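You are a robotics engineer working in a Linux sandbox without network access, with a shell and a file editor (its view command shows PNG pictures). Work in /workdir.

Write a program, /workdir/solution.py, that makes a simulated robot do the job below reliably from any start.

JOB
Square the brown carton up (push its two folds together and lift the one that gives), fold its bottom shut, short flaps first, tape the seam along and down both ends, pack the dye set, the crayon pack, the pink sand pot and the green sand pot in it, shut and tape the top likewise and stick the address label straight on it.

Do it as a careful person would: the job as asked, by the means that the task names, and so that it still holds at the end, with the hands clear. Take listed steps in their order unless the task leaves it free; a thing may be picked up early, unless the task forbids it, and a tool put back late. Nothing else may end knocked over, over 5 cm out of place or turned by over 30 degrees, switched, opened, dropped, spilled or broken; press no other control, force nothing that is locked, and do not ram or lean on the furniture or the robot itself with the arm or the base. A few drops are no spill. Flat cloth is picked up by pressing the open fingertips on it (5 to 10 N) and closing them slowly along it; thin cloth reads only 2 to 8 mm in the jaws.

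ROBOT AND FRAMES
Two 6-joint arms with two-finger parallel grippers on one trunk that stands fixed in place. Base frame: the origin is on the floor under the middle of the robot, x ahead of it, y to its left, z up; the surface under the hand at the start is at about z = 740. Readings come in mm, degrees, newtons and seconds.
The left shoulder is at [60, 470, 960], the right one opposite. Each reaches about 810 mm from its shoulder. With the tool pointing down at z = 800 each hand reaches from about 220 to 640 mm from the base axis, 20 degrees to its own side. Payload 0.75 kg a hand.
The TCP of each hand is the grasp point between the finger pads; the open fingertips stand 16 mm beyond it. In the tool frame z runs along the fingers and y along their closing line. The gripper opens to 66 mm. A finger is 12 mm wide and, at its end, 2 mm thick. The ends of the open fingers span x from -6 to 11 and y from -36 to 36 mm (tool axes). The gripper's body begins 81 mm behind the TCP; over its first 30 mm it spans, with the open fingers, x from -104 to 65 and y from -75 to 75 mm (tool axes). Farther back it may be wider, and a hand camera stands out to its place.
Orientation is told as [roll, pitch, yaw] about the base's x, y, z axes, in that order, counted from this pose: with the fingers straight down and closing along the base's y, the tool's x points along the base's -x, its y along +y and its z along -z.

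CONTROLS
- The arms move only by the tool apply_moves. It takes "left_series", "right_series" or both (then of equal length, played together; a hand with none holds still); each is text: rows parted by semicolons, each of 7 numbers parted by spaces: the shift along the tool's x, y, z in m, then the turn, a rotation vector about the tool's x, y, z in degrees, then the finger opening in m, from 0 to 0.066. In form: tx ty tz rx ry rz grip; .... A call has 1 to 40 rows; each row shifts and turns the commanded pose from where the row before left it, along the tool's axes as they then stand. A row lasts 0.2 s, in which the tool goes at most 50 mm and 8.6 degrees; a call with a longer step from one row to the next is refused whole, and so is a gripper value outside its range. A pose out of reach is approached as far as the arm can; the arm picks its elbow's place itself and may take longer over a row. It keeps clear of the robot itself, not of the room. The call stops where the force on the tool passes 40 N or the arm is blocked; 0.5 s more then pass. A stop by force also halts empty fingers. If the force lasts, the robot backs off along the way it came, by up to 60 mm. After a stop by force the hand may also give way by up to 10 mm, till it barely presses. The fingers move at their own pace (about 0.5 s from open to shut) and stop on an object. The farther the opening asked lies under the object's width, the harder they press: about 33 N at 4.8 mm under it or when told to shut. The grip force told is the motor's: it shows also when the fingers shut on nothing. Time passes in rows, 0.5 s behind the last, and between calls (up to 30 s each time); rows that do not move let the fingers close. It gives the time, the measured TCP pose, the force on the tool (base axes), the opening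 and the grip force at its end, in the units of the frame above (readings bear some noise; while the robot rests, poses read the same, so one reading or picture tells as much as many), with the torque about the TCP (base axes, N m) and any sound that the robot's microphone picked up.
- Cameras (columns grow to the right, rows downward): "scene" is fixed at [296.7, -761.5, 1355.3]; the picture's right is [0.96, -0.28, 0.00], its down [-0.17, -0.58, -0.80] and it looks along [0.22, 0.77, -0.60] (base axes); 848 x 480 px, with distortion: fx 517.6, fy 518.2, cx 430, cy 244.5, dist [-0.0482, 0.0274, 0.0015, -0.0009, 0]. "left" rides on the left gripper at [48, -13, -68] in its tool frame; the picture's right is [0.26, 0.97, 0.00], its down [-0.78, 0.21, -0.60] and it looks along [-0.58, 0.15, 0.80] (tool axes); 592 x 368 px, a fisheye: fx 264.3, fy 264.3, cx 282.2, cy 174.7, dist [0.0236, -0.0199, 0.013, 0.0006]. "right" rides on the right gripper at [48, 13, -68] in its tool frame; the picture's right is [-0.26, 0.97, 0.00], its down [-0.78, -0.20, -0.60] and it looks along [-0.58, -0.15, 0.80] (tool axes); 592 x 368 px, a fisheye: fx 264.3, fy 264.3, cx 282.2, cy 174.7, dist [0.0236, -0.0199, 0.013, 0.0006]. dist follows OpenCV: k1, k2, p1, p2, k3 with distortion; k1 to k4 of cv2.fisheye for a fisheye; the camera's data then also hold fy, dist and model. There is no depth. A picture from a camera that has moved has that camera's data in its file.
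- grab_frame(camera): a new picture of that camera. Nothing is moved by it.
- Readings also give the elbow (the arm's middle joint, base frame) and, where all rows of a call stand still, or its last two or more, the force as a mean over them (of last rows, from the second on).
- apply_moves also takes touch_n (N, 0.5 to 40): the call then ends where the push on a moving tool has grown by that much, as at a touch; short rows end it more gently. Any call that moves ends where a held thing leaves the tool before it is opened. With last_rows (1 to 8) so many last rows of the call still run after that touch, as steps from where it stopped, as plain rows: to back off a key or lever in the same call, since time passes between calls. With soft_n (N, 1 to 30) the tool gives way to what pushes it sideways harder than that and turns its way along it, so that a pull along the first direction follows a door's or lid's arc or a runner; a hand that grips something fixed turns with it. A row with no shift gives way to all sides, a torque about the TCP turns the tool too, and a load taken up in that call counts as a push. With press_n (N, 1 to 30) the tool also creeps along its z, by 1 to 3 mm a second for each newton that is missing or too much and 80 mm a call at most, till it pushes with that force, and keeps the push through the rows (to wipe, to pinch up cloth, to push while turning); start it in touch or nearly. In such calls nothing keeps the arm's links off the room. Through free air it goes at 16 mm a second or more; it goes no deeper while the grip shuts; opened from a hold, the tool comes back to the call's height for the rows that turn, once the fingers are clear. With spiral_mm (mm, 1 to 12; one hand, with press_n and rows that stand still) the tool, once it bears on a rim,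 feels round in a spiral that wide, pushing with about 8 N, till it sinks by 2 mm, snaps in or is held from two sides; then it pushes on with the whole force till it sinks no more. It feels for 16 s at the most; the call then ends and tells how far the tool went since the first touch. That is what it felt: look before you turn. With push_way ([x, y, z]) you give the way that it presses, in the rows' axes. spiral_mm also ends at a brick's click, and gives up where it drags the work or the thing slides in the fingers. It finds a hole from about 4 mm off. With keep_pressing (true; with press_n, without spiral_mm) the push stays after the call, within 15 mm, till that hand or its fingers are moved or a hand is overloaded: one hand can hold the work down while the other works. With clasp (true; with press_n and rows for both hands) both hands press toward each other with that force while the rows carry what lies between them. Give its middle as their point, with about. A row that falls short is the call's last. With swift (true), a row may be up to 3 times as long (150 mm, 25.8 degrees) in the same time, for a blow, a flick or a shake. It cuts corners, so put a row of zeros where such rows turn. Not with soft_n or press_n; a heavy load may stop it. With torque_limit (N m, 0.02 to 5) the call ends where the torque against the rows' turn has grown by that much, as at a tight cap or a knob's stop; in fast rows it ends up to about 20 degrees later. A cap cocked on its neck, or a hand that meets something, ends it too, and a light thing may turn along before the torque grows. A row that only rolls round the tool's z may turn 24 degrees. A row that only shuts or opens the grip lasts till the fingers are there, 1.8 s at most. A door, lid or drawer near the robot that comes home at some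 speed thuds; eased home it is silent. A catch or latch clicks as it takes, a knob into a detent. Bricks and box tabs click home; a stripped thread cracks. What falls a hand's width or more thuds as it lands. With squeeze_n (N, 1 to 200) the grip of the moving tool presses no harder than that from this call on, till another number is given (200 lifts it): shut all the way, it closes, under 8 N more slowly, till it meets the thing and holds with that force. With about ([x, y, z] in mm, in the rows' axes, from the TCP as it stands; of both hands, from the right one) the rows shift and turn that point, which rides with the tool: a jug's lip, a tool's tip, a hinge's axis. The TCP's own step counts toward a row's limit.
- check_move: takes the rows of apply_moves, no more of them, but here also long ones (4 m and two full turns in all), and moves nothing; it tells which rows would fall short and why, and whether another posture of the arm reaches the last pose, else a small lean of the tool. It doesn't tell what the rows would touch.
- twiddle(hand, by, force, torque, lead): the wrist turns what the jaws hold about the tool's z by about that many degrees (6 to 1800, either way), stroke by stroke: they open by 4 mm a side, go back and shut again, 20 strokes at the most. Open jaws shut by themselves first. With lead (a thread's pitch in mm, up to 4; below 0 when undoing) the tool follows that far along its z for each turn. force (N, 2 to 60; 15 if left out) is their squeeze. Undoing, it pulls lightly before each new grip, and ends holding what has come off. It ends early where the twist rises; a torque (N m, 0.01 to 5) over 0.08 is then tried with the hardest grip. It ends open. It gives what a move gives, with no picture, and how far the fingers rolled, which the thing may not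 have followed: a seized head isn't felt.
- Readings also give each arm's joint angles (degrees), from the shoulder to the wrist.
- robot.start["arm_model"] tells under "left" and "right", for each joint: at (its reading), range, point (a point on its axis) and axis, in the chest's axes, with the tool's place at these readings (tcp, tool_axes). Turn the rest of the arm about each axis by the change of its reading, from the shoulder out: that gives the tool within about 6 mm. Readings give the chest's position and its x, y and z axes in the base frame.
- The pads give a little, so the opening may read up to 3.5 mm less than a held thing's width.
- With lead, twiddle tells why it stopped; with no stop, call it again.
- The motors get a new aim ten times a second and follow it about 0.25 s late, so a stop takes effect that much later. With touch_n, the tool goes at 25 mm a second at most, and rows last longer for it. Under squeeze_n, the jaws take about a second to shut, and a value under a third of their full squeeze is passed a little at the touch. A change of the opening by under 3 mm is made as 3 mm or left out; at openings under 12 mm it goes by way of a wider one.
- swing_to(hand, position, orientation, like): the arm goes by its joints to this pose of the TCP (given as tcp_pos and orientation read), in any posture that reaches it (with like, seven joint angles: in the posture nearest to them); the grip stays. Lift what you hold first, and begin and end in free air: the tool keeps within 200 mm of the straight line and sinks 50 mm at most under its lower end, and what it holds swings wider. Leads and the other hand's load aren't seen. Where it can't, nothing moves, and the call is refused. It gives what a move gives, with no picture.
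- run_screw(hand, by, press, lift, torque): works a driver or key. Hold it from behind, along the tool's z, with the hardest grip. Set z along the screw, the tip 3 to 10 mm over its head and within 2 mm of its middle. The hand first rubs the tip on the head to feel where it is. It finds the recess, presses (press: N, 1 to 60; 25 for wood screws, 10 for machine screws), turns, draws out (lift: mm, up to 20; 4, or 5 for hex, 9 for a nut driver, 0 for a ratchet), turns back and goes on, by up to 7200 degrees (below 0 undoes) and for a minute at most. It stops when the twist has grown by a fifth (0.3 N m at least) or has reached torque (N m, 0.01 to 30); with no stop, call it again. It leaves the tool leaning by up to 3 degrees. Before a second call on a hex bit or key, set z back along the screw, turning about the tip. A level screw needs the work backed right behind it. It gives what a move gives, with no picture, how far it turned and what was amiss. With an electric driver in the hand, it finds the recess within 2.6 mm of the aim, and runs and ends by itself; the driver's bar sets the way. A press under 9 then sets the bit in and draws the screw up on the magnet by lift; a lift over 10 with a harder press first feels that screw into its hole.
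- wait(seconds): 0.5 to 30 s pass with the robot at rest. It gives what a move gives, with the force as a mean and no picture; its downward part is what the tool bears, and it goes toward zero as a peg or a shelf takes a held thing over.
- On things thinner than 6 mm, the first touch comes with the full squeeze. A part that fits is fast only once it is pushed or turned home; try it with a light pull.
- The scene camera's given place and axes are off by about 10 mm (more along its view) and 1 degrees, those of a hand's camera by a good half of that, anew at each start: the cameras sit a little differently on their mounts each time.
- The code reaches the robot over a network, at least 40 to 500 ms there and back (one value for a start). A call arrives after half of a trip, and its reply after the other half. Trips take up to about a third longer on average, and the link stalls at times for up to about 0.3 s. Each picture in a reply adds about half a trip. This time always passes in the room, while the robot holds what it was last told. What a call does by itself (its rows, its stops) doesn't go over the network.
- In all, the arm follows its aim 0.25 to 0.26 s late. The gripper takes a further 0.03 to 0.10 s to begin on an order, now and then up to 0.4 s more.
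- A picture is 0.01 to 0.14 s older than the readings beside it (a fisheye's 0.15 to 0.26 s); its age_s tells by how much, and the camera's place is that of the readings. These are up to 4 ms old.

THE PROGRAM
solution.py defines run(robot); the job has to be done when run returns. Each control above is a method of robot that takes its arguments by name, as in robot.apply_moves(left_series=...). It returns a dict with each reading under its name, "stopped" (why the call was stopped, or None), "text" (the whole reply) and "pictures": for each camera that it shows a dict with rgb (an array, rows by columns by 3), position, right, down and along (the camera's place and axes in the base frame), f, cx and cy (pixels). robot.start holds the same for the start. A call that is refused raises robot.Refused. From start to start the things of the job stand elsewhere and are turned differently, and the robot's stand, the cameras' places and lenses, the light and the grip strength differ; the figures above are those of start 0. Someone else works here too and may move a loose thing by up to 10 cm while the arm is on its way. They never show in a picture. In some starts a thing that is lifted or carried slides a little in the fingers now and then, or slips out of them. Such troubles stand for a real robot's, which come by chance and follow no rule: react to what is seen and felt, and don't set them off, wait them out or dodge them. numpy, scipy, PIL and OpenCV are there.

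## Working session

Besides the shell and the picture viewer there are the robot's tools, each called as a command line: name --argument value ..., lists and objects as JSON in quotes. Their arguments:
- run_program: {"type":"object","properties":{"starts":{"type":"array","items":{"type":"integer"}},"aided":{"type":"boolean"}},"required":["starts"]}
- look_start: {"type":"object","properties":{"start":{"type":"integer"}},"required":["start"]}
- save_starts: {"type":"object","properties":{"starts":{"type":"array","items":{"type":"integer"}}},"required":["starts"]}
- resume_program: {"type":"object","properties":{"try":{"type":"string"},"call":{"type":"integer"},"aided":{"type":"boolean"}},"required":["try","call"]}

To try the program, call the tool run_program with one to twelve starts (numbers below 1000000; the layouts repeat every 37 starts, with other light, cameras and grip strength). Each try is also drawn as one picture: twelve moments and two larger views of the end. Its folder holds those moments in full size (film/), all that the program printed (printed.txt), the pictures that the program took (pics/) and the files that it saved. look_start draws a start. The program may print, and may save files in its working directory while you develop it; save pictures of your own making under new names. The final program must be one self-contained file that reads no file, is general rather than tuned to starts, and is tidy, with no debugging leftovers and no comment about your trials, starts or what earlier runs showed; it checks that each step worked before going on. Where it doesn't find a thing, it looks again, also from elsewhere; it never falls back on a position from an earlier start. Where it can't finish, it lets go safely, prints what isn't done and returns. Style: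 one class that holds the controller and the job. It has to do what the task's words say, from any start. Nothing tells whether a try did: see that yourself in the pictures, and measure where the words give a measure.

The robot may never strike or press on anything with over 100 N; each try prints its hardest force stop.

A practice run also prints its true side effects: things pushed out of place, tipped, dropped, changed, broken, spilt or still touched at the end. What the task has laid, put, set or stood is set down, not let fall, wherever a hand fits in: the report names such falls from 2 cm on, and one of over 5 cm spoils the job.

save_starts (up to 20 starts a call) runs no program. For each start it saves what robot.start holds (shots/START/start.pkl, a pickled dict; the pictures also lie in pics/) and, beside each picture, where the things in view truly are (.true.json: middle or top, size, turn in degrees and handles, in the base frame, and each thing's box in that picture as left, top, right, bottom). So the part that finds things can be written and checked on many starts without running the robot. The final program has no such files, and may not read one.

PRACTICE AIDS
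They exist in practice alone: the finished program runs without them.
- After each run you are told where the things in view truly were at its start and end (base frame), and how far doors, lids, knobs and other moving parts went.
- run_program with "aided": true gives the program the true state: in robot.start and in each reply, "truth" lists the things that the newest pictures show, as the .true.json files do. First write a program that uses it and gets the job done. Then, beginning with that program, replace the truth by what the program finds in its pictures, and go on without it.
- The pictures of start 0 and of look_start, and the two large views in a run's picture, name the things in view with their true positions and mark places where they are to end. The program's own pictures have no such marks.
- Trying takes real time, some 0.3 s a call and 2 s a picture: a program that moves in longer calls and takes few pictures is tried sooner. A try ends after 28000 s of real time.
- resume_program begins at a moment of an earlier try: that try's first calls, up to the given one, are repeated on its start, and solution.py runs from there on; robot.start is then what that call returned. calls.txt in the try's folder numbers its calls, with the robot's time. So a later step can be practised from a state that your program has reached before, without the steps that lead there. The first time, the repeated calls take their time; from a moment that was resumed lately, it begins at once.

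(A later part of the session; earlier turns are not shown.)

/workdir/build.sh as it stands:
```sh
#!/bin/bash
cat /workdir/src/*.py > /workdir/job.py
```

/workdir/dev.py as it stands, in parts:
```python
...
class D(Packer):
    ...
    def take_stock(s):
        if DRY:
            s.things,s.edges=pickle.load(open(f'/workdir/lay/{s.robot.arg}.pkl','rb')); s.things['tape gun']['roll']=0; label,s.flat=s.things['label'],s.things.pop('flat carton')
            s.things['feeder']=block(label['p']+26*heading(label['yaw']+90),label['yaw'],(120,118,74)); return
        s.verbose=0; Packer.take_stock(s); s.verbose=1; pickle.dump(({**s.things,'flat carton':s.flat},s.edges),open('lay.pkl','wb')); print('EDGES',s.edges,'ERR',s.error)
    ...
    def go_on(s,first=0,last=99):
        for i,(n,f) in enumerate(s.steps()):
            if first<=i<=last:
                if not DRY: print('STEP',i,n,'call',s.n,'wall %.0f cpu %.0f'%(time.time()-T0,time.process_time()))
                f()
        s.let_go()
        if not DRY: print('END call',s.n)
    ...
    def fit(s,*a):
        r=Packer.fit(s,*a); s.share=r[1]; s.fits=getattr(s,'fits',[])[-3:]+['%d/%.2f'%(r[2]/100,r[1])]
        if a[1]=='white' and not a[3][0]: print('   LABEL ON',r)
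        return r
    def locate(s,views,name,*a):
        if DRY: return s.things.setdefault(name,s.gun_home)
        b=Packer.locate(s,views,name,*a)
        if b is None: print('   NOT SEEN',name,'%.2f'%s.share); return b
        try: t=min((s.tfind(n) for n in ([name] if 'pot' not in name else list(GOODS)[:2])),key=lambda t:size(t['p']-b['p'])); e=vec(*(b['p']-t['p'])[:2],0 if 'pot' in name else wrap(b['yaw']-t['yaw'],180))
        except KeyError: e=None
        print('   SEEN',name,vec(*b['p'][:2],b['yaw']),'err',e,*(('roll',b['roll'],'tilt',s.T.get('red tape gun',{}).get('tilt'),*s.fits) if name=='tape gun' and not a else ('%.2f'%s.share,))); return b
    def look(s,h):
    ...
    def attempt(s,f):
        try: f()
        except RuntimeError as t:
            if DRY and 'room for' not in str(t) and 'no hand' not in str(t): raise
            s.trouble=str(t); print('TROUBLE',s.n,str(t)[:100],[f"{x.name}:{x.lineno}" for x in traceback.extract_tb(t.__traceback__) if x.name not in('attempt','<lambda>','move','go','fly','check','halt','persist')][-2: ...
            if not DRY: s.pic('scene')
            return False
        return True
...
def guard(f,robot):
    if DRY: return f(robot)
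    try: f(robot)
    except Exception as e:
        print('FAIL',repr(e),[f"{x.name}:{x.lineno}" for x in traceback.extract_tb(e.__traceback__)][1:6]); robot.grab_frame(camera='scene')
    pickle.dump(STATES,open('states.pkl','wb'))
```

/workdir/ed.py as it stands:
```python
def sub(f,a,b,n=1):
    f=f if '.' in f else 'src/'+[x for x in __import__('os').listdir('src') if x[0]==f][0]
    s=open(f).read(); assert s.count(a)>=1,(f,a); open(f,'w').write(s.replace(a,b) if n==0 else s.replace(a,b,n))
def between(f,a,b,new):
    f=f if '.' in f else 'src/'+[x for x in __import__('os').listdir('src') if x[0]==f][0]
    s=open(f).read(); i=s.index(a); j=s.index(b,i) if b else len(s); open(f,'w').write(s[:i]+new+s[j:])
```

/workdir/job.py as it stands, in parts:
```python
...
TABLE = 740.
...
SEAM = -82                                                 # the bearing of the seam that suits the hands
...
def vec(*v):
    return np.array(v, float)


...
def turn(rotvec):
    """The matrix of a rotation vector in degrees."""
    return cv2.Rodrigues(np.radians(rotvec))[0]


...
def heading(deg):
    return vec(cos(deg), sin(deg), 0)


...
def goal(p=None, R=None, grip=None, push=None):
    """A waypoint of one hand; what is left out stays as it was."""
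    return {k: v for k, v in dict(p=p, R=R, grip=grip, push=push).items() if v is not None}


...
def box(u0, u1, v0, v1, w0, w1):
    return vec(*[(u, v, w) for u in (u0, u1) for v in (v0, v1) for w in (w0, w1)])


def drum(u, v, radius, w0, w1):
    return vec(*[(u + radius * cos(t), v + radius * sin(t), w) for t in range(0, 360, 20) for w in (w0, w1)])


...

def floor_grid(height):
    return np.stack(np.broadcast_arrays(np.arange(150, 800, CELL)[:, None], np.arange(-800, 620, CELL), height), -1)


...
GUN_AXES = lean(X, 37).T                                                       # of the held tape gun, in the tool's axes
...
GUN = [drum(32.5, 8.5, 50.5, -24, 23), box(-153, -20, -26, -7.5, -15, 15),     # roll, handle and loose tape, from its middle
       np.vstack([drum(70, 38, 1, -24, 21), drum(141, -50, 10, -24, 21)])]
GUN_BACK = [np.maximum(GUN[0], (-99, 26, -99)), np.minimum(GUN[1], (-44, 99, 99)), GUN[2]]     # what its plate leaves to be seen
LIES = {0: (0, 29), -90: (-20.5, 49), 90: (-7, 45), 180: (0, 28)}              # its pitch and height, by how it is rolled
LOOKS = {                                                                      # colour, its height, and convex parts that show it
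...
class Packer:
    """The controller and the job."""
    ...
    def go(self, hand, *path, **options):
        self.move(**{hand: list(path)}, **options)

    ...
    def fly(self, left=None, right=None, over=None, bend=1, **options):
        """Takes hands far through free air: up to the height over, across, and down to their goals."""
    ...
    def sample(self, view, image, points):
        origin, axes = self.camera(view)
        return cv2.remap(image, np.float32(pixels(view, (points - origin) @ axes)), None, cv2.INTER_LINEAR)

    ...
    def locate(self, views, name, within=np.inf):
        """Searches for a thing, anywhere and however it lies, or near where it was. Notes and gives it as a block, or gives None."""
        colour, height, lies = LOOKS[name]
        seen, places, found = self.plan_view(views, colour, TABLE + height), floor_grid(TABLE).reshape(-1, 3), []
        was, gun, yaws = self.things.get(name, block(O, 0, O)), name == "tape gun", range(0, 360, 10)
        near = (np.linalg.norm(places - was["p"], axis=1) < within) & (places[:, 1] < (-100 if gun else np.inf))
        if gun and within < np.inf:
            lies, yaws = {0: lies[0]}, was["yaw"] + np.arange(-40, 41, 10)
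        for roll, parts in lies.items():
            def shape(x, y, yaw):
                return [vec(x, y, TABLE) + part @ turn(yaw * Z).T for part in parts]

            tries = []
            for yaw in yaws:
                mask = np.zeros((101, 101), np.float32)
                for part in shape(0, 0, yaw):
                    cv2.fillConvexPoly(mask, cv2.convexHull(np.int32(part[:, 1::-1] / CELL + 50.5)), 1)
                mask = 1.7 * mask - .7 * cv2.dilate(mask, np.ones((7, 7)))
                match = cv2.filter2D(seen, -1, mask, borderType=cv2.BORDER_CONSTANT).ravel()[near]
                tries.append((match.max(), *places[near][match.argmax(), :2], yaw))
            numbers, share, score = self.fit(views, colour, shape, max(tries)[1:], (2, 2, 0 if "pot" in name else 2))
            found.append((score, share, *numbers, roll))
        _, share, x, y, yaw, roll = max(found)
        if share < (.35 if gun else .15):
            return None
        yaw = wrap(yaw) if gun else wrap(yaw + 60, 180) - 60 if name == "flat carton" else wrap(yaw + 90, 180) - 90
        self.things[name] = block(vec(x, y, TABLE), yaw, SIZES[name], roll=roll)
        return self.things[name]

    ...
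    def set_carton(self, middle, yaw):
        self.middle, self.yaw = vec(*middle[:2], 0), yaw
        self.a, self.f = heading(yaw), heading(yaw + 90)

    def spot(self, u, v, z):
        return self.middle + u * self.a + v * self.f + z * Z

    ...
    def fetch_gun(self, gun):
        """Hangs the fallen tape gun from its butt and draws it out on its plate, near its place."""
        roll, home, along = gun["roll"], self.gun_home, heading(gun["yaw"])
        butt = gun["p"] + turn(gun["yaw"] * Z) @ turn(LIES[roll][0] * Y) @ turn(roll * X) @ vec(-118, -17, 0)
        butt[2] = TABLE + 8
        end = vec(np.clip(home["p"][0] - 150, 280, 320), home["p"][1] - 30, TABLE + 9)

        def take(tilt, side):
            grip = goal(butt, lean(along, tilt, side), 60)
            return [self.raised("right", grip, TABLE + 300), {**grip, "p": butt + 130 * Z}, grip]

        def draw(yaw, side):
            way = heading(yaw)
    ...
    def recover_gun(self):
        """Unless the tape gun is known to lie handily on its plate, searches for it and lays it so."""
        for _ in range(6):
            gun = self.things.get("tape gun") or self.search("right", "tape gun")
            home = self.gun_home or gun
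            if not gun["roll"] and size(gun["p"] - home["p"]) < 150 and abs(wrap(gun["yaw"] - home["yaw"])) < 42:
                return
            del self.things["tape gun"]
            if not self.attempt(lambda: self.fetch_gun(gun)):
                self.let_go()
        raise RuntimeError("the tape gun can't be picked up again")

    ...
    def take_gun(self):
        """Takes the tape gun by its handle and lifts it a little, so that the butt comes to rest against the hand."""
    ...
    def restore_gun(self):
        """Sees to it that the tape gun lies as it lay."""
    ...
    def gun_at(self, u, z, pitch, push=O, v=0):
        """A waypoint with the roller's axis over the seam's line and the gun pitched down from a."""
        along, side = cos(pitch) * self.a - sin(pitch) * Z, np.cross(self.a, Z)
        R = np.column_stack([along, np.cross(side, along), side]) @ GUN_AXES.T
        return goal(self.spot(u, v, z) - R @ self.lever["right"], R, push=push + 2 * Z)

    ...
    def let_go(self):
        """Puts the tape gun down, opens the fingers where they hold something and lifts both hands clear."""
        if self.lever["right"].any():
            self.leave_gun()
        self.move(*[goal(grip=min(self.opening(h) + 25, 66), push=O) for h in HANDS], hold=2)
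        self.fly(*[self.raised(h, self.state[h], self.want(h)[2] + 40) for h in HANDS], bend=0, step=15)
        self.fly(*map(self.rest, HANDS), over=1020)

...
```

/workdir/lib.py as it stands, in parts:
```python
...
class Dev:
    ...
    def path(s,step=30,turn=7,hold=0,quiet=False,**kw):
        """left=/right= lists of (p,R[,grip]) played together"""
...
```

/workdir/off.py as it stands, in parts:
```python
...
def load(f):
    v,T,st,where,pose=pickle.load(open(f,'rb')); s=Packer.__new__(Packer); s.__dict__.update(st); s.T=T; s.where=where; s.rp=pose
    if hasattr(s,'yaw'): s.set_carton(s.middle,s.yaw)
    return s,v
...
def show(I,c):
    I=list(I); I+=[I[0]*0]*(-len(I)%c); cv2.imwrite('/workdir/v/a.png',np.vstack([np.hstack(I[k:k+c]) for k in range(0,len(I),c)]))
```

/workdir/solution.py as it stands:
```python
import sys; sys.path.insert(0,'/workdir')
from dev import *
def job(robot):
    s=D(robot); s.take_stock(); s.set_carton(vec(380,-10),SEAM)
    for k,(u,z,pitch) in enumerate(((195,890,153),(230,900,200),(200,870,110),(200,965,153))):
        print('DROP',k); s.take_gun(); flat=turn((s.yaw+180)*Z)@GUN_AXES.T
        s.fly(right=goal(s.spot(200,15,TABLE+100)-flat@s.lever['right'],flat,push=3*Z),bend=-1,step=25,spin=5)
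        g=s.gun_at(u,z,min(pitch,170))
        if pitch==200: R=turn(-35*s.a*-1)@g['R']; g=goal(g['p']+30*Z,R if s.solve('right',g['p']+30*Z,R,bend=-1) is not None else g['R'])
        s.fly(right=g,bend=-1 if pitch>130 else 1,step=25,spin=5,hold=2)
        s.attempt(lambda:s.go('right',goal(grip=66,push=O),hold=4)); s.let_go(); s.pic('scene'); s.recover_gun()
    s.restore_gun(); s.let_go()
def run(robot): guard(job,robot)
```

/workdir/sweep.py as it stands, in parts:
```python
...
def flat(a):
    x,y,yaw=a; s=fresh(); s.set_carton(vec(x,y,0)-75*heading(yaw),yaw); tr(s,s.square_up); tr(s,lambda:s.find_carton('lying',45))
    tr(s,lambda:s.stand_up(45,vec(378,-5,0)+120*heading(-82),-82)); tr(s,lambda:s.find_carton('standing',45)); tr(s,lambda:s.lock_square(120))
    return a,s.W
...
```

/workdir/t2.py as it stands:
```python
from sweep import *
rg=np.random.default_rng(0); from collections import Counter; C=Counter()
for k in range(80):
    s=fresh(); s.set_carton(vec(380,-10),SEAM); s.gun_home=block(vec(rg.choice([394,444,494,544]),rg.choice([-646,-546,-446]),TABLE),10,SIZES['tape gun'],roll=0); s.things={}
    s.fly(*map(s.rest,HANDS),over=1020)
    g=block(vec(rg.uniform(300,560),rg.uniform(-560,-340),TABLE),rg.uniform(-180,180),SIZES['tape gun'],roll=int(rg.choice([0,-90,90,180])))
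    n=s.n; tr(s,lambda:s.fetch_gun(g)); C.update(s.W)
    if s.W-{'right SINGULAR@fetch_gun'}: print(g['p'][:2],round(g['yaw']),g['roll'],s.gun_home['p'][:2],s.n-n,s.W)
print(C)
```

run_program --starts '[7,15,9]' --aided true

```text
start 7: the program ran to its end; ended at 138 s after 68 calls; force stops 0; side effects: none; picture: runs/084_start7/film.png
truly, at the start (base frame, mm): brown carton middle [365.0, 30.0, 742.0], turned -54.0 degrees; dye set middle [311.0, 353.0, 756.0], turned -177.0 degrees; brown carton inside top [331.0, 5.0, 818.0], turned -54.0 degrees; crayon pack middle [444.0, 246.0, 751.0], turned -174.0 degrees; sand pot middle [318.0, 256.0, 759.0], turned 157.0 degrees; sand pot middle [479.0, 351.0, 759.0], turned -52.0 degrees; address label middle [563.0, 171.0, 815.0], turned -92.0 degrees; brown carton left bottom flap middle [277.0, 10.0, 748.0], turned to 0.0 degrees (shut 90.0, open 0.0); brown carton front bottom flap middle [295.0, -20.0, 742.0], turned to 0.0 degrees (shut 90.0, open 0.0); brown carton left wall middle [345.0, 58.0, 748.0], turned to 2.0 degrees (shut 90.0, open 0.0); brown carton back bottom flap middle [382.0, -142.0, 751.0], turned to 0.0 degrees (shut 90.0, open 0.0); label feeder middle [589.0, 170.0, 777.0], turned -92.0 degrees; brown carton back wall middle [452.0, -92.0, 751.0], turned to 178.0 degrees (shut 90.0, open 0.0); brown carton left top flap middle [412.0, 106.0, 748.0], turned to 0.0 degrees (shut 90.0, open 0.0); brown carton right bottom flap middle [406.0, -169.0, 744.0], turned to -0.0 degrees (shut 90.0, open 0.0); brown carton front top flap middle [435.0, 80.0, 742.0], turned to 0.0 degrees (shut 90.0, open 0.0)
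truly, at the end (base frame, mm): dye set middle [311.0, 353.0, 756.0], turned -177.0 degrees; brown carton inside top [333.0, 9.0, 819.0], turned -53.0 degrees; crayon pack middle [444.0, 246.0, 751.0], turned -174.0 degrees; sand pot middle [318.0, 256.0, 759.0], turned 157.0 degrees; sand pot middle [479.0, 351.0, 759.0], turned -52.0 degrees; address label middle [563.0, 171.0, 815.0], turned -92.0 degrees; red tape gun middle [412.0, -287.0, 827.0], turned 137.0 degrees; brown carton back bottom flap middle [387.0, -138.0, 751.0], turned to 0.8 degrees (shut 90.0, open 0.0); brown carton left top flap middle [411.0, 112.0, 748.0], turned to -0.0 degrees (shut 90.0, open 0.0); label feeder middle [589.0, 170.0, 777.0], turned -92.0 degrees; brown carton front top flap middle [436.0, 86.0, 742.0], turned to 0.4 degrees (shut 90.0, open 0.0); brown carton back wall middle [456.0, -86.0, 751.0], turned to 178.0 degrees (shut 90.0, open 0.0); brown carton right wall middle [477.0, -114.0, 744.0], turned to 2.0 degrees (shut 90.0, open 0.0); brown carton left wall middle [345.0, 62.0, 748.0], turned to 2.0 degrees (shut 90.0, open 0.0); brown carton front bottom flap middle [297.0, -18.0, 742.0], turned to 0.5 degrees (shut 90.0, open 0.0); brown carton left bottom flap middle [279.0, 13.0, 749.0], turned to -0.1 degrees (shut 90.0, open 0.0)
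truly, parts that move: brown carton left bottom flap turns from 90 (shut) to 0 (open) degrees: 0 at the start, -0.1 to 0 on the way, -0.1 at the end; brown carton front bottom flap turns from 90 (shut) to 0 (open) degrees: 0 at the start, 0 to 0.5 on the way, 0.5 at the end; brown carton left wall turns from 90 (shut) to 0 (open) degrees: 2 at the start, 2 to 2 on the way, 2 at the end; brown carton back bottom flap turns from 90 (shut) to 0 (open) degrees: 0 at the start, 0 to 0.8 on the way, 0.8 at the end; brown carton back wall turns from 90 (shut) to 0 (open) degrees: 178 at the start, 178 to 178 on the way, 178 at the end; brown carton left top flap turns from 90 (shut) to 0 (open) degrees: 0 at the start, 0 to 0 on the way, -0 at the end; brown carton right bottom flap turns from 90 (shut) to 0 (open) degrees: -0 at the start, -0.4 to -0 on the way, -0.4 at the end; brown carton front top flap turns from 90 (shut) to 0 (open) degrees: 0 at the start, 0 to 0.4 on the way, 0.4 at the end

start 15: the program ran to its end; ended at 719 s after 333 calls; force stops 0; side effects: none; picture: runs/084_start15/film.png
truly, at the start (base frame, mm): brown carton middle [460.0, -25.0, 742.0], turned -90.0 degrees; dye set middle [365.0, 175.0, 756.0], turned -86.0 degrees; brown carton inside top [418.0, -25.0, 818.0], turned -90.0 degrees; crayon pack middle [475.0, 206.0, 751.0], turned 64.0 degrees; sand pot middle [401.0, 333.0, 759.0], turned -64.0 degrees; sand pot middle [492.0, 332.0, 759.0], turned 77.0 degrees; address label middle [605.0, 240.0, 815.0], turned -90.0 degrees; brown carton left bottom flap middle [378.0, 10.0, 748.0], turned to 0.0 degrees (shut 90.0, open 0.0); brown carton front bottom flap middle [374.0, -25.0, 742.0], turned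 to 0.0 degrees (shut 90.0, open 0.0); brown carton left wall middle [460.0, 10.0, 748.0], turned to 2.0 degrees (shut 90.0, open 0.0); brown carton back bottom flap middle [374.0, -175.0, 751.0], turned to 0.0 degrees (shut 90.0, open 0.0); label feeder middle [631.0, 240.0, 777.0], turned -90.0 degrees; brown carton back wall middle [460.0, -175.0, 751.0], turned to 178.0 degrees (shut 90.0, open 0.0); brown carton left top flap middle [542.0, 10.0, 748.0], turned to 0.0 degrees (shut 90.0, open 0.0); brown carton front top flap middle [546.0, -25.0, 742.0], turned to 0.0 degrees (shut 90.0, open 0.0); brown carton back top flap middle [546.0, -175.0, 751.0], turned to 0.0 degrees (shut 90.0, open 0.0)
truly, at the end (base frame, mm): dye set middle [365.0, 175.0, 756.0], turned -86.0 degrees; brown carton inside top [420.0, -20.0, 818.0], turned -88.0 degrees; crayon pack middle [475.0, 206.0, 751.0], turned 64.0 degrees; sand pot middle [401.0, 333.0, 759.0], turned -64.0 degrees; sand pot middle [492.0, 332.0, 759.0], turned 77.0 degrees; address label middle [605.0, 240.0, 815.0], turned -90.0 degrees; red tape gun middle [501.0, -442.0, 769.0], turned 12.0 degrees; brown carton back bottom flap middle [381.0, -171.0, 751.0], turned to 0.4 degrees (shut 90.0, open 0.0); brown carton back wall middle [468.0, -168.0, 751.0], turned to 178.0 degrees (shut 90.0, open 0.0); brown carton back top flap middle [554.0, -165.0, 751.0], turned to 0.4 degrees (shut 90.0, open 0.0); label feeder middle [631.0, 240.0, 777.0], turned -90.0 degrees; brown carton front bottom flap middle [376.0, -21.0, 742.0], turned to 0.3 degrees (shut 90.0, open 0.0); brown carton left bottom flap middle [379.0, 14.0, 748.0], turned to 0.1 degrees (shut 90.0, open 0.0); brown carton left wall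 middle [461.0, 17.0, 748.0], turned to 2.0 degrees (shut 90.0, open 0.0); brown carton left top flap middle [543.0, 20.0, 748.0], turned to 0.2 degrees (shut 90.0, open 0.0); brown carton front top flap middle [549.0, -15.0, 742.0], turned to -0.0 degrees (shut 90.0, open 0.0)
truly, parts that move: brown carton left bottom flap turns from 90 (shut) to 0 (open) degrees: 0 at the start, -0.3 to 0.3 on the way, 0.1 at the end; brown carton front bottom flap turns from 90 (shut) to 0 (open) degrees: 0 at the start, 0 to 0.6 on the way, 0.3 at the end; brown carton left wall turns from 90 (shut) to 0 (open) degrees: 2 at the start, 2 to 2 on the way, 2 at the end; brown carton back bottom flap turns from 90 (shut) to 0 (open) degrees: 0 at the start, 0 to 0.5 on the way, 0.4 at the end; brown carton back wall turns from 90 (shut) to 0 (open) degrees: 178 at the start, 178 to 178 on the way, 178 at the end; brown carton left top flap turns from 90 (shut) to 0 (open) degrees: 0 at the start, -0.4 to 0.4 on the way, 0.2 at the end; brown carton front top flap turns from 90 (shut) to 0 (open) degrees: 0 at the start, 0 to 0.2 on the way, -0 at the end; brown carton back top flap turns from 90 (shut) to 0 (open) degrees: 0 at the start, 0 to 0.4 on the way, 0.4 at the end

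start 9: the program ran to its end; ended at 129 s after 68 calls; force stops 0; side effects: none; picture: runs/084_start9/film.png
truly, at the start (base frame, mm): brown carton middle [437.0, -64.0, 742.0], turned -93.0 degrees; dye set middle [321.0, 134.0, 756.0], turned 102.0 degrees; brown carton inside top [395.0, -62.0, 818.0], turned -93.0 degrees; crayon pack middle [460.0, 193.0, 751.0], turned 107.0 degrees; sand pot middle [335.0, 304.0, 759.0], turned -78.0 degrees; sand pot middle [422.0, 339.0, 759.0], turned -13.0 degrees; address label middle [611.0, 151.0, 815.0], turned -103.0 degrees; brown carton left bottom flap middle [356.0, -25.0, 748.0], turned to 0.0 degrees (shut 90.0, open 0.0); brown carton front bottom flap middle [351.0, -60.0, 742.0], turned to 0.0 degrees (shut 90.0, open 0.0); brown carton left wall middle [439.0, -29.0, 748.0], turned to 2.0 degrees (shut 90.0, open 0.0); brown carton back bottom flap middle [343.0, -209.0, 751.0], turned to 0.0 degrees (shut 90.0, open 0.0); brown carton left top flap middle [521.0, -33.0, 748.0], turned to 0.0 degrees (shut 90.0, open 0.0); brown carton back wall middle [429.0, -214.0, 751.0], turned to 178.0 degrees (shut 90.0, open 0.0); brown carton front top flap middle [523.0, -69.0, 742.0], turned to 0.0 degrees (shut 90.0, open 0.0); brown carton right bottom flap middle [345.0, -245.0, 744.0], turned to -0.0 degrees (shut 90.0, open 0.0); brown carton right wall middle [427.0, -249.0, 744.0], turned to 2.0 degrees (shut 90.0, open 0.0)
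truly, at the end (base frame, mm): dye set middle [321.0, 134.0, 756.0], turned 102.0 degrees; brown carton inside top [395.0, -65.0, 822.0], turned -93.0 degrees; crayon pack middle [460.0, 193.0, 751.0], turned 107.0 degrees; sand pot middle [335.0, 304.0, 759.0], turned -78.0 degrees; sand pot middle [422.0, 339.0, 759.0], turned -13.0 degrees; address label middle [611.0, 151.0, 815.0], turned -103.0 degrees; red tape gun middle [391.0, -303.0, 835.0], turned 121.0 degrees; brown carton back bottom flap middle [343.0, -210.0, 749.0], turned to 0.4 degrees (shut 90.0, open 0.0); brown carton right bottom flap middle [345.0, -245.0, 742.0], turned to 0.0 degrees (shut 90.0, open 0.0); brown carton back wall middle [429.0, -214.0, 749.0], turned to 178.0 degrees (shut 90.0, open 0.0); brown carton right wall middle [427.0, -249.0, 742.0], turned to 2.0 degrees (shut 90.0, open 0.0); brown carton back top flap middle [515.0, -218.0, 749.0], turned to 0.2 degrees (shut 90.0, open 0.0); brown carton right top flap middle [510.0, -253.0, 742.0], turned to 0.1 degrees (shut 90.0, open 0.0); brown carton front bottom flap middle [350.0, -60.0, 746.0], turned to 0.4 degrees (shut 90.0, open 0.0); brown carton left bottom flap middle [356.0, -25.0, 753.0], turned to 0.0 degrees (shut 90.0, open 0.0); label feeder middle [637.0, 145.0, 777.0], turned -103.0 degrees
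truly, parts that move: brown carton left bottom flap turns from 90 (shut) to 0 (open) degrees: 0 at the start, 0 to 0 on the way, 0 at the end; brown carton front bottom flap turns from 90 (shut) to 0 (open) degrees: 0 at the start, 0 to 0.4 on the way, 0.4 at the end; brown carton left wall turns from 90 (shut) to 0 (open) degrees: 2 at the start, 2 to 2 on the way, 2 at the end; brown carton back bottom flap turns from 90 (shut) to 0 (open) degrees: 0 at the start, -0.2 to 0.4 on the way, 0.4 at the end; brown carton left top flap turns from 90 (shut) to 0 (open) degrees: 0 at the start, 0 to 0 on the way, 0 at the end; brown carton back wall turns from 90 (shut) to 0 (open) degrees: 178 at the start, 178 to 178 on the way, 178 at the end; brown carton front top flap turns from 90 (shut) to 0 (open) degrees: 0 at the start, 0 to 0 on the way, -0 at the end; brown carton right bottom flap turns from 90 (shut) to 0 (open) degrees: -0 at the start, -0 to 0.6 on the way, 0 at the end
```

```bash
cd /workdir; for s in 7 9; do echo == $s; sed -n '/DROP 0/,$p' runs/084_start$s/log.txt | cut -c1-170 | tail -32; done; echo == 15; grep -E "DROP|SEEN tape|TROUBLE|FAIL" runs/084_start15/log.txt | cut -c1-170
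```

```text
== 7
[31|58] hover:720 l 399,331,999 e -1,1,-1 g66 F5 r 326,-484,888 e 0,2,0 g66 F3  
   SEEN tape gun [ 440. -450.    9.] err [-4. -4. -1.] 0.68
[33|64] take_gun:1036 r 402,-474,819 e 1,-0,1 g46 F4  
[34|66] take_gun:1037 r 400,-473,747 e -1,-0,-1 g46 F3  
[35|68] take_gun:1039 r 400,-473,746 e -1,-0,-2 g22 F3  
[36|70] take_gun:1042 r 402,-474,812 e 1,-0,-1 g22 F9  roller 462,-109,43 RO 187,-28,27 
[37|77] job:7 r 415,-388,819 e -0,1,-1 g22 F6  roller 151,-84,52 RO 181,-41,28 
[38|84] job:10 r 452,-375,941 e 0,-1,-2 g22 F11  roller 136,-102,95 RO 182,-34,21 
[39|86] <lambda>:11 r 452,-376,941 e 0,-2,-1 g66 F6  roller 82,-175,-42 RO 260,77,108  | 410,-28,746 y-54 t0 
[40|87] leave_gun:1078 r 452,-375,942 e 1,-1,-0 g46 F6  roller 82,-175,-42 RO 259,77,110 
[41|88] leave_gun:1080 r 452,-375,943 e 1,-1,0 g46 F5  
[42|90] let_go:1468 l 397,332,1000 e -3,2,0 g66 F2 r 452,-375,943 e 0,-1,0 g66 F5  
[43|92] let_go:1469 l 400,330,1041 e -0,-0,1 g66 F3 r 452,-374,983 e 1,-0,0 g66 F5  
[44|93] let_go:1470 l 400,330,1042 e 0,-0,2 g66 F4 r 452,-375,1021 e 1,-1,1 g66 F4  
[45|101] let_go:1470 l 400,330,1000 e 0,-0,-0 g66 F1 r 400,-331,1001 e 0,-1,1 g66 F3  
[47|102] search:711 r 400,-332,1041 e -0,-2,1 g66 F4  
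[48|105] search:711 r 331,-562,1050 e 1,-2,-0 g66 F1  
[50|107] search:711 r 331,-562,1050 e 1,-2,0 g66 F2  
[51|110] search:711 r 329,-431,1051 e -1,-1,1 g66 F6  
[53|112] search:711 r 330,-431,1051 e -0,-1,1 g66 F6  
[54|114] search:711 r 330,-300,1051 e -0,-0,1 g66 F7  
[56|116] search:711 r 330,-300,1051 e -0,-0,1 g66 F6  
[57|119] search:711 r 327,-152,1051 e -3,-2,1 g66 F10  
   NOT SEEN tape gun 0.32
[59|121] search:711 r 328,-151,1050 e -2,-1,0 g66 F7  
[60|125] search:711 r 331,-621,1051 e 1,-1,1 g66 F6  
[62|127] search:711 r 331,-621,1051 e 1,-1,1 g66 F6  
[63|130] search:711 r 331,-441,1052 e 1,-1,2 g66 F5  
[65|131] search:711 r 331,-441,1052 e 1,-1,2 g66 F4  
[66|136] search:711 r 330,-251,1049 e 0,-1,-1 g66 F8  
   NOT SEEN tape gun -0.56
FAIL RuntimeError("the tape gun isn't to be seen") ['job:11', 'recover_gun:1015', 'search:715']
== 9
[31|54] hover:720 l 400,330,1001 e -0,0,1 g66 F7 r 337,-535,888 e -1,0,0 g66 F4  
   SEEN tape gun [ 451.5 -498.    10. ] err [ 7.5 -2.   0. ] 0.70
[33|60] take_gun:1036 r 415,-523,819 e 1,-1,1 g46 F4  
[34|62] take_gun:1037 r 412,-523,748 e -1,-1,0 g46 F4  
[35|63] take_gun:1039 r 413,-524,748 e -0,-2,0 g22 F6  
[36|66] take_gun:1042 r 414,-521,812 e 1,1,-1 g22 F9  roller 367,178,37 RO 176,-27,22 
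[37|72] job:7 r 416,-388,821 e 1,1,1 g22 F5  roller 64,-16,48 RO 185,-24,22 
[38|79] job:10 r 453,-373,939 e 1,1,-3 g22 F9  roller 62,-27,90 RO 184,-32,26 
[39|80] <lambda>:11 r 452,-374,941 e 1,0,-2 g66 F4  roller 65,-97,-29 RO 249,69,94 
[40|82] leave_gun:1078 r 452,-374,941 e 1,0,-1 g46 F5  roller 65,-97,-29 RO 249,68,94 
[41|83] leave_gun:1080 r 452,-374,941 e 1,0,-1 g46 F5  
[42|84] let_go:1468 l 398,331,1002 e -2,1,2 g66 F2 r 452,-374,942 e 1,0,-0 g66 F4  
[43|86] let_go:1469 l 401,332,1042 e 1,2,2 g66 F3 r 453,-373,982 e 1,1,-0 g66 F5  
[44|87] let_go:1470 l 401,332,1042 e 1,2,2 g66 F3 r 453,-374,1022 e 1,-0,2 g66 F4  
[45|95] let_go:1470 l 400,331,1000 e -0,1,0 g66 F3 r 400,-330,1000 e 0,0,0 g66 F3  
[47|96] search:711 r 402,-329,1041 e 2,1,1 g66 F2  
[48|99] search:711 r 330,-561,1053 e 0,-1,3 g66 F3  
[50|100] search:711 r 330,-561,1053 e 0,-1,3 g66 F3  
[51|103] search:711 r 331,-429,1051 e 1,1,1 g66 F5  
[53|104] search:711 r 331,-429,1051 e 1,1,1 g66 F5  
[54|107] search:711 r 331,-299,1051 e 1,1,1 g66 F6  
[56|109] search:711 r 331,-299,1051 e 1,1,1 g66 F5  
[57|111] search:711 r 329,-147,1050 e -1,3,-0 g66 F8  
   NOT SEEN tape gun -0.67
[59|113] search:711 r 329,-147,1050 e -1,3,0 g66 F8  
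[60|117] search:711 r 332,-621,1053 e 2,-1,3 g66 F6  
[62|119] search:711 r 332,-621,1053 e 2,-1,3 g66 F5  
[63|122] search:711 r 330,-439,1053 e 0,1,3 g66 F3  
[65|123] search:711 r 330,-439,1053 e 0,1,3 g66 F4  
[66|127] search:711 r 330,-248,1050 e 0,2,-0 g66 F6  
   NOT SEEN tape gun -0.75
FAIL RuntimeError("the tape gun isn't to be seen") ['job:11', 'recover_gun:1015', 'search:715']
== 15
   SEEN tape gun [ 491. -449.   10.] err [-3. -3.  0.] roll 0 tilt 0 200/0.74 51/0.18 61/0.24 62/0.29
DROP 0
   SEEN tape gun [ 486.  -449.5   10. ] err [-8.  -3.5  0. ] 0.68
   SEEN tape gun [ 383.5 -419.5   82.5] err [-4.5 -4.5 -1.5] roll -90 tilt 90 42/0.31 60/0.74 41/0.43 16/0.19
   SEEN tape gun [ 448.5 -519.   -17.5] err [-3.5 -5.  -0.5] roll 0 tilt 0 105/0.83 28/0.28 41/0.47 24/0.29
DROP 1
   SEEN tape gun [ 438.5 -515.   -17.5] err [-13.5  -1.   -0.5] 0.56
   SEEN tape gun [ 453. -432.  121.] err [-6. -4. -1.] roll -90 tilt 90 34/0.29 57/0.79 34/0.39 17/0.19
   SEEN tape gun [ 446.5 -513.   -16. ] err [-3.5 -5.   0. ] roll 0 tilt 0 103/0.81 27/0.28 41/0.46 23/0.37
DROP 2
   SEEN tape gun [ 437.5 -510.   -16. ] err [-12.5  -2.    0. ] 0.58
   SEEN tape gun [ 423.  -259.   105.5] err [-2.  -2.  -2.5] roll -90 tilt 91 56/0.65 59/0.85 48/0.60 25/0.37
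   SEEN tape gun [ 453.5 -522.   -19. ] err [-3.5 -5.   0. ] roll 0 tilt 0 105/0.82 27/0.27 41/0.47 22/0.33
DROP 3
   SEEN tape gun [ 448. -520.  -19.] err [-9. -3.  0.] 0.61
   SEEN tape gun [ 394.5 -289.5  113. ] err [-1.5 -2.5 -3. ] roll -90 tilt 91 33/0.42 38/0.69 29/0.45 9/0.14
   SEEN tape gun [ 453.5 -512.5  -17. ] err [-2.5 -5.5  0. ] roll 0 tilt 0 101/0.81 28/0.28 40/0.45 28/0.32
   SEEN tape gun [ 447.  -510.5  -17. ] err [-9.  -3.5  0. ] 0.58
   SEEN tape gun [ 447. -510.  -17.] err [-9. -3.  0.] 0.56
TROUBLE 248 stopped in row 31 (right hand): the held thing left the tool; the commanded pose is now the measured ['put_gun:1067']
   NOT SEEN tape gun 0.19
   SEEN tape gun [ 504.  -495.    18.5] err [-4.  -7.  -2.5] roll 90 tilt 90 13/0.06 15/0.08 61/0.40 -58/-0.40
   SEEN tape gun [ 433. -423.   19.] err [-3. -4. -1.] roll 0 tilt 0 84/0.77 20/0.22 31/0.36 26/0.37
   SEEN tape gun [ 425. -425.   19.] err [-11.  -6.  -1.] 0.74
   SEEN tape gun [ 428. -424.   19.] err [-8. -5. -1.] 0.70
TROUBLE 309 stopped in row 1 (right hand): the held thing left the tool; the commanded pose is now the measured  ['put_gun:1069', 'set_down:444']
   SEEN tape gun [ 498. -446.   12.] err [-3. -4.  0.] roll 0 tilt 0 85/0.81 28/0.27 34/0.42 24/0.34
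   SEEN tape gun [ 494. -446.   12.] err [-7. -4.  0.] 0.67
```

```bash
cd /workdir && export OMP_NUM_THREADS=1 && cat > t.py <<'E'
from off import *
I=[]
for f in sys.argv[1:]:
    s,v=load(f'runs/084_start{f}_right.pkl'); im=v['rgb'][:,:,::-1].copy(); t=s.T['red tape gun']; print(f,s.where,t['centre'],t['yaw'],t['tilt'],t['handles'])
    cv2.putText(im,f,(5,15),0,.5,(0,255,255)); I.append(im)
show(I,2)
E
python3 t.py 7/052 7/055 9/052 9/055; ./lg2 084_start15 244 249 170;  ./lg2 084_start15 305 310 170
```

```text
7/052 search:712 [412.0, -287.0, 827.0] 137.0 90 [[447.0, -321.0, 908.0]]
7/055 search:712 [412.0, -287.0, 827.0] 137.0 90 [[447.0, -321.0, 908.0]]
9/052 search:712 [391.0, -303.0, 835.0] 121.0 91 [[418.0, -347.0, 915.0]]
9/055 search:712 [391.0, -303.0, 835.0] 121.0 91 [[418.0, -347.0, 915.0]]
[244|554] take_gun:1036 r 403,-514,819 e 1,0,1 g46 F4  
[245|557] take_gun:1037 r 402,-514,749 e -0,-0,1 g46 F4  
[246|558] take_gun:1039 r 402,-515,749 e 0,-1,1 g22 F4  
[247|560] take_gun:1042 r 403,-515,813 e 1,-1,0 g22 F9  roller 496,115,34 RO 190,-24,17 
[248|568] put_gun:1067 r 468,-470,827 e 5,1,6 g0 F2 stopped in row 31 (right hand): the held thing left the tool; the commanded pose is now the measured one roller 355,13
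TROUBLE 248 stopped in row 31 (right hand): the held thing left the tool; the commanded pose is now the measured ['put_gun:1067']
[305|677] take_gun:1039 r 394,-453,747 e 0,0,-1 g22 F5  
[306|679] take_gun:1042 r 394,-453,812 e -0,0,-1 g22 F9  roller 320,120,38 RO 191,-31,23 
[307|680] put_gun:1067 r 463,-471,820 e 0,-1,-1 g22 F5  roller 366,193,48 RO 192,-27,24 
[308|682] put_gun:1068 r 455,-472,795 e 4,1,4 g22 F3  roller 364,185,-27 RO 193,-25,-29 
[309|683] set_down:442 r 455,-471,793 e 11,3,42 g0 F3 stopped in row 1 (right hand): the held thing left the tool; the commanded pose is now the measured one roller 364,1
TROUBLE 309 stopped in row 1 (right hand): the held thing left the tool; the commanded pose is now the measured  ['put_gun:1069', 'set_down:444']
```

View /workdir/v/a.png

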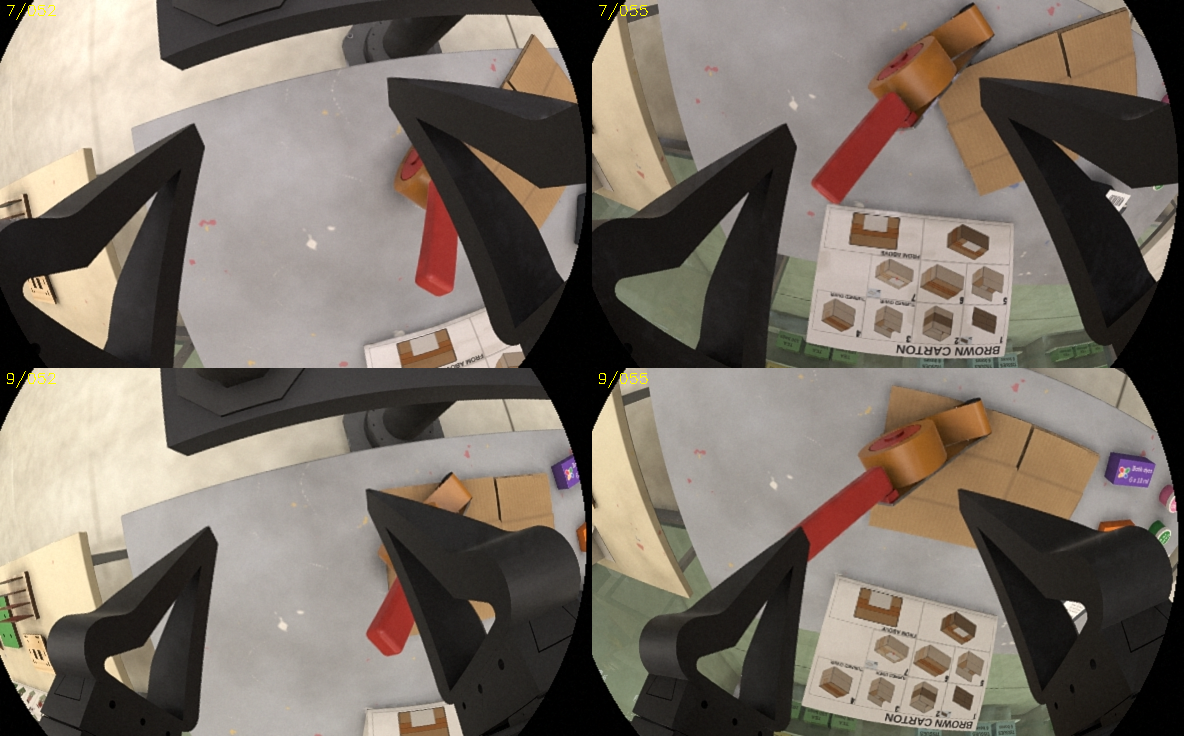

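```bash
cd /workdir && export OMP_NUM_THREADS=1 && cat > t.py <<'E'
from ed import *
between('b','LIES = {','DECK =','''FLAT = (0, 0, 29)                                                              # how a thing lies: its roll, pitch and height
GUN_LIES = FLAT, (-90, -20.5, 49), (-90, 48, 85), (90, -7, 45), (180, 0, 28)
LOOKS = {                                                                      # colour, its height, and convex parts that show it
    "pink sand pot": ("pink", 36, {FLAT: [drum(0, 0, 24, 0, 38)]}),
    "green sand pot": ("green", 36, {FLAT: [drum(0, 0, 24, 0, 38)]}),
    "dye set": ("purple", 30, {FLAT: [box(-50, 50, -25, 25, 0, 32)]}),
    "crayon pack": ("orange", 20, {FLAT: [box(-46, 46, -26, 26, 0, 22)]}),
    "flat carton": ("brown", 10, {FLAT: [box(-187, 187, -122, 122, 2, 10)]}),
    "tape gun": ("red or orange", 46, {lie: [lain(part, *lie) for part in (GUN_BACK if lie[0] == 180 else GUN)] for lie in GUN_LIES}),
    "label": ("white", 75, {FLAT: [box(-38, 38, -57, 57, 75, 75)]})}
''')
sub('b','def floor_grid(','''def lain(points, roll, pitch, height):
    return points @ turn(-roll * X) @ turn(-pitch * Y) + height * Z


def floor_grid(''')
sub('f','lies, yaws = {0: lies[0]}','lies, yaws = {FLAT: lies[FLAT]}')
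sub('f','for roll, parts in lies.items()','for lie, parts in lies.items()')
sub('f','found.append((score, share, *numbers, roll))','found.append((score * abs(share), share, *numbers, lie))')
sub('f','x, y, yaw, roll = max(found)','x, y, yaw, lie = max(found)')
sub('f','roll=roll)','lie=lie)')
sub('h','roll, home, along = gun["roll"],','roll, home, along = gun["lie"][0],')
sub('h','''        butt = gun["p"] + turn(gun["yaw"] * Z) @ turn(LIES[roll][0] * Y) @ turn(roll * X) @ vec(-118, -17, 0)
        butt[2] = TABLE + 8''','''        butt = gun["p"] + turn(gun["yaw"] * Z) @ lain(vec(-118, -17, 0), *gun["lie"])
        butt[2] = max(butt[2] - 21, TABLE + 8)''')
sub('h','{**grip, "p": butt + 130 * Z}','{**grip, "p": vec(*butt[:2], max(butt[2] + 80, TABLE + 140))}')
sub('h','if not gun["roll"] and','if gun["lie"] == FLAT and')
sub('dev.py',"'roll',b['roll']","b['lie']"); sub('dev.py',"['roll']=0","['lie']=FLAT"); sub('sweep.py','roll=0','lie=FLAT'); sub('dev.py',"[-3:]+['%d","[-4:]+['%d")
sub('t2.py',"roll=0)","lie=FLAT)"); sub('t2.py',"roll=int(rg.choice([0,-90,90,180]))","lie=GUN_LIES[rg.integers(5)]"); sub('t2.py',"g['roll']","g['lie']")
E
python3 t.py; bash build.sh; DRY=1 python3 t2.py; cat > t.py <<'E'
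from off import *
for st in (7,9):
    L=[load(f) for f in sorted(glob.glob(f'runs/084_start{st}/0[4-6]*_right.pkl'))]; s=L[-1][0]; s.gun_home=1; F=[]
    def fit(*a): r=Packer.fit(s,*a); F.append((np.round(r[0]),round(r[1],2),int(r[2]/100))); return r
    s.fit=fit
    for n in (4,7): F.clear(); print(s.T['red tape gun']['centre'],s.locate([v for _,v in L[:n]],'tape gun'),F)
E
python3 t.py | sed 's/array//g; s/np.float32//g'
```

```text
[ 460.  -475.6] 179 (90, -7, 45) [ 494. -546.] 13 {'right DECK@fetch_gun', 'right SINGULAR@fetch_gun'}
[ 362.2 -367.2] -159 (90, -7, 45) [ 544. -546.] 13 {'right DECK@fetch_gun', 'right SINGULAR@fetch_gun'}
[ 315.5 -476.2] -25 (180, 0, 28) [ 394. -646.] 11 {'right DECK@fetch_gun'}
Counter({'right DECK@fetch_gun': 3, 'right SINGULAR@fetch_gun': 2})
[412.0, -287.0, 827.0] {'p': ([ 403. , -288.5,  740. ]), 'yaw': np.float64(137.0), 'dims': ([307., 125.,  58.]), 'lie': (-90, 48, 85)} [(([ 378., -250.,  324.]), (-0.01), 0), (([ 396., -278.,  140.]), (-0.01), 0), (([ 403., -288.,  137.]), (0.82), 46), (([ 416., -299.,  136.]), (0.21), 13), (([ 366., -170.,  272.]), (0.32), 13)]
[412.0, -287.0, 827.0] {'p': ([ 404. , -288.5,  740. ]), 'yaw': np.float64(136.5), 'dims': ([307., 125.,  58.]), 'lie': (-90, 48, 85)} [(([ 370., -242.,  324.]), (-0.06), -7), (([ 413., -289.,  144.]), (0.04), 3), (([ 404., -288.,  136.]), (0.82), 70), (([ 419., -298.,  139.]), (0.19), 18), (([ 674., -358.,   34.]), (-0.56), -65)]
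[391.0, -303.0, 835.0] {'p': ([ 395., -300.,  740.]), 'yaw': np.float64(121.0), 'dims': ([307., 125.,  58.]), 'lie': (-90, 48, 85)} [(([ 388., -255.,  312.]), (0.02), 1), (([ 419., -293.,  148.]), (0.2), 11), (([ 395., -300.,  121.]), (0.8), 47), (([ 406., -313.,  122.]), (0.21), 15), (([ 720., -360.,   39.]), (-0.67), -31)]
[391.0, -303.0, 835.0] {'p': ([ 395., -300.,  740.]), 'yaw': np.float64(120.0), 'dims': ([307., 125.,  58.]), 'lie': (-90, 48, 85)} [(([ 378., -250.,  307.]), (0.03), 4), (([ 400., -296.,  130.]), (0.13), 12), (([ 395., -300.,  120.]), (0.81), 77), (([ 406., -313.,  122.]), (0.29), 33), (([ 728., -345.,   44.]), (-0.75), -68)]
```

```bash
cd /workdir && grep -h SAVED runs/0[67]*/log.txt | tail -2; ls -la --time-style=full-iso runs/084_start*/log.txt runs/084_start*/solution.py runs/084_start15/031*; grep -h "^STEP" runs/083_start{11,33}/log.txt | tail -12
```

```text
SAVED locked call 35 /workdir/runs/066_start9
SAVED shut call 82 /workdir/runs/070_start9
-rw-r--r-- 1 agent agent 18467 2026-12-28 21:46:20.378460839 +0000 runs/084_start15/log.txt
-rw-r--r-- 1 agent agent   849 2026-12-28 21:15:12.139289066 +0000 runs/084_start15/solution.py
-rw-r--r-- 1 agent agent  2883 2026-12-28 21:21:20.718406028 +0000 runs/084_start7/log.txt
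-rw-r--r-- 1 agent agent   849 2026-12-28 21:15:10.076536179 +0000 runs/084_start7/solution.py
-rw-r--r-- 1 agent agent  2828 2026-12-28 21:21:05.614405476 +0000 runs/084_start9/log.txt
-rw-r--r-- 1 agent agent   849 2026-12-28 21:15:06.821376973 +0000 runs/084_start9/solution.py
STEP 8 putting the tape gun back call 498 wall 3793 cpu 27
STEP 9 sticking the label on call 502 wall 3803 cpu 27
STEP 0 finding the things call 0 wall 0 cpu 0
STEP 1 making room call 27 wall 108 cpu 7
STEP 2 squaring the carton up call 77 wall 296 cpu 14
STEP 3 folding the bottom call 140 wall 617 cpu 16
STEP 4 taping the bottom call 184 wall 899 cpu 16
STEP 5 packing call 283 wall 1643 cpu 19
STEP 6 folding the top call 359 wall 2065 cpu 22
STEP 7 taping the top call 401 wall 2597 cpu 23
STEP 8 putting the tape gun back call 500 wall 3599 cpu 25
STEP 9 sticking the label on call 503 wall 3608 cpu 25
ls: cannot access 'runs/084_start15/031*': No such file or directory
```

```bash
cd /workdir && export OMP_NUM_THREADS=1 && cat > solution.py <<'E'
import sys; sys.path.insert(0,'/workdir')
from dev import *
def guntest(robot):
    s=D(robot); s.take_stock(); s.set_carton(vec(380,-10),SEAM); s.gun_home=s.things['tape gun']
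    for k,(u,z,pitch) in enumerate(((0,0,0),(195,890,153),(0,0,0),(240,965,153))):
        print('DROP',k)
        if not u:
            g=s.things.pop('tape gun'); s.attempt(lambda:s.fetch_gun({**g,'lie':GUN_LIES[4],'p':g['p']+34*heading(g['yaw']-90)})); s.let_go(); s.recover_gun(); continue
        s.take_gun(); flat=turn((s.yaw+180)*Z)@GUN_AXES.T
        s.attempt(lambda:(s.fly(right=goal(s.spot(200,15,TABLE+100)-flat@s.lever['right'],flat,push=3*Z),bend=-1,step=25,spin=5),
          s.fly(right=s.gun_at(u,z,pitch),bend=-1,step=25,spin=5,hold=2), s.go('right',goal(grip=66,push=O),hold=4))); s.let_go(); s.recover_gun()
    s.restore_gun(); s.let_go()
def job(robot): D(robot).go_on()
def run(robot): guard(guntest if os.getcwd().endswith(('start46','start52')) else job,robot)
E
K="FAIL TROUBLE" timeout 500 python3 why.py $(seq 0 36) 2>&1 | cut -c1-120 | tail -20; JIT=1 python3 plan.py 9 6 17 22 15 | cut -c1-330
```

```text
17 6s parks 5 
18 6s parks 4 
19 6s parks 5 
20 4s parks 2 
21 5s parks 4 
22 5s parks 3 
23 6s parks 4 
24 5s parks 3 
25 6s parks 4 
26 4s parks 3 
27 5s parks 3 
28 6s parks 4 
29 6s parks 4 
30 5s parks 4 
31 4s parks 3 
32 6s parks 4 
33 6s parks 4 
34 6s parks 4 
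35 5s parks 3 
36 7s parks 5 
6 PLACE [ 494. -213.  -79.] -> [ 440. -140.  -90.] STATION [380. -10.   0.] 30 parks 3 19s GUN LOW 10@tape_half; GUN LOW 20@tape_half; GUN LOW 5@dab; GUN LOW 5@tape_half; HN 0@sweep
17 PLACE [ 384. -215.  -82.] -> [ 440. -140.  -90.] STATION [380. -10.   0.] 30 parks 5 21s GUN LOW 10@tape_half; GUN LOW 20@tape_half; GUN LOW 5@dab; GUN LOW 5@tape_half; HN 0@sweep
22 PLACE [ 431.3 -227.   -67. ] -> [ 420. -140.  -90.] STATION [380. -10.   0.] 30 parks 3 19s GUN LOW 10@tape_half; GUN LOW 20@tape_half; GUN LOW 5@dab; GUN LOW 5@tape_half; HN 0@sweep
15 PLACE [ 460. -100.  -90.] -> [440. -40. -90.] STATION [380. -10.   0.] 30 parks 3 19s GUN LOW 10@tape_half; GUN LOW 20@tape_half; GUN LOW 5@dab; GUN LOW 5@tape_half; HN 0@sweep; left SINGULAR@stick_label; right SINGULAR@put_gun; right SINGULAR@take_gun
```

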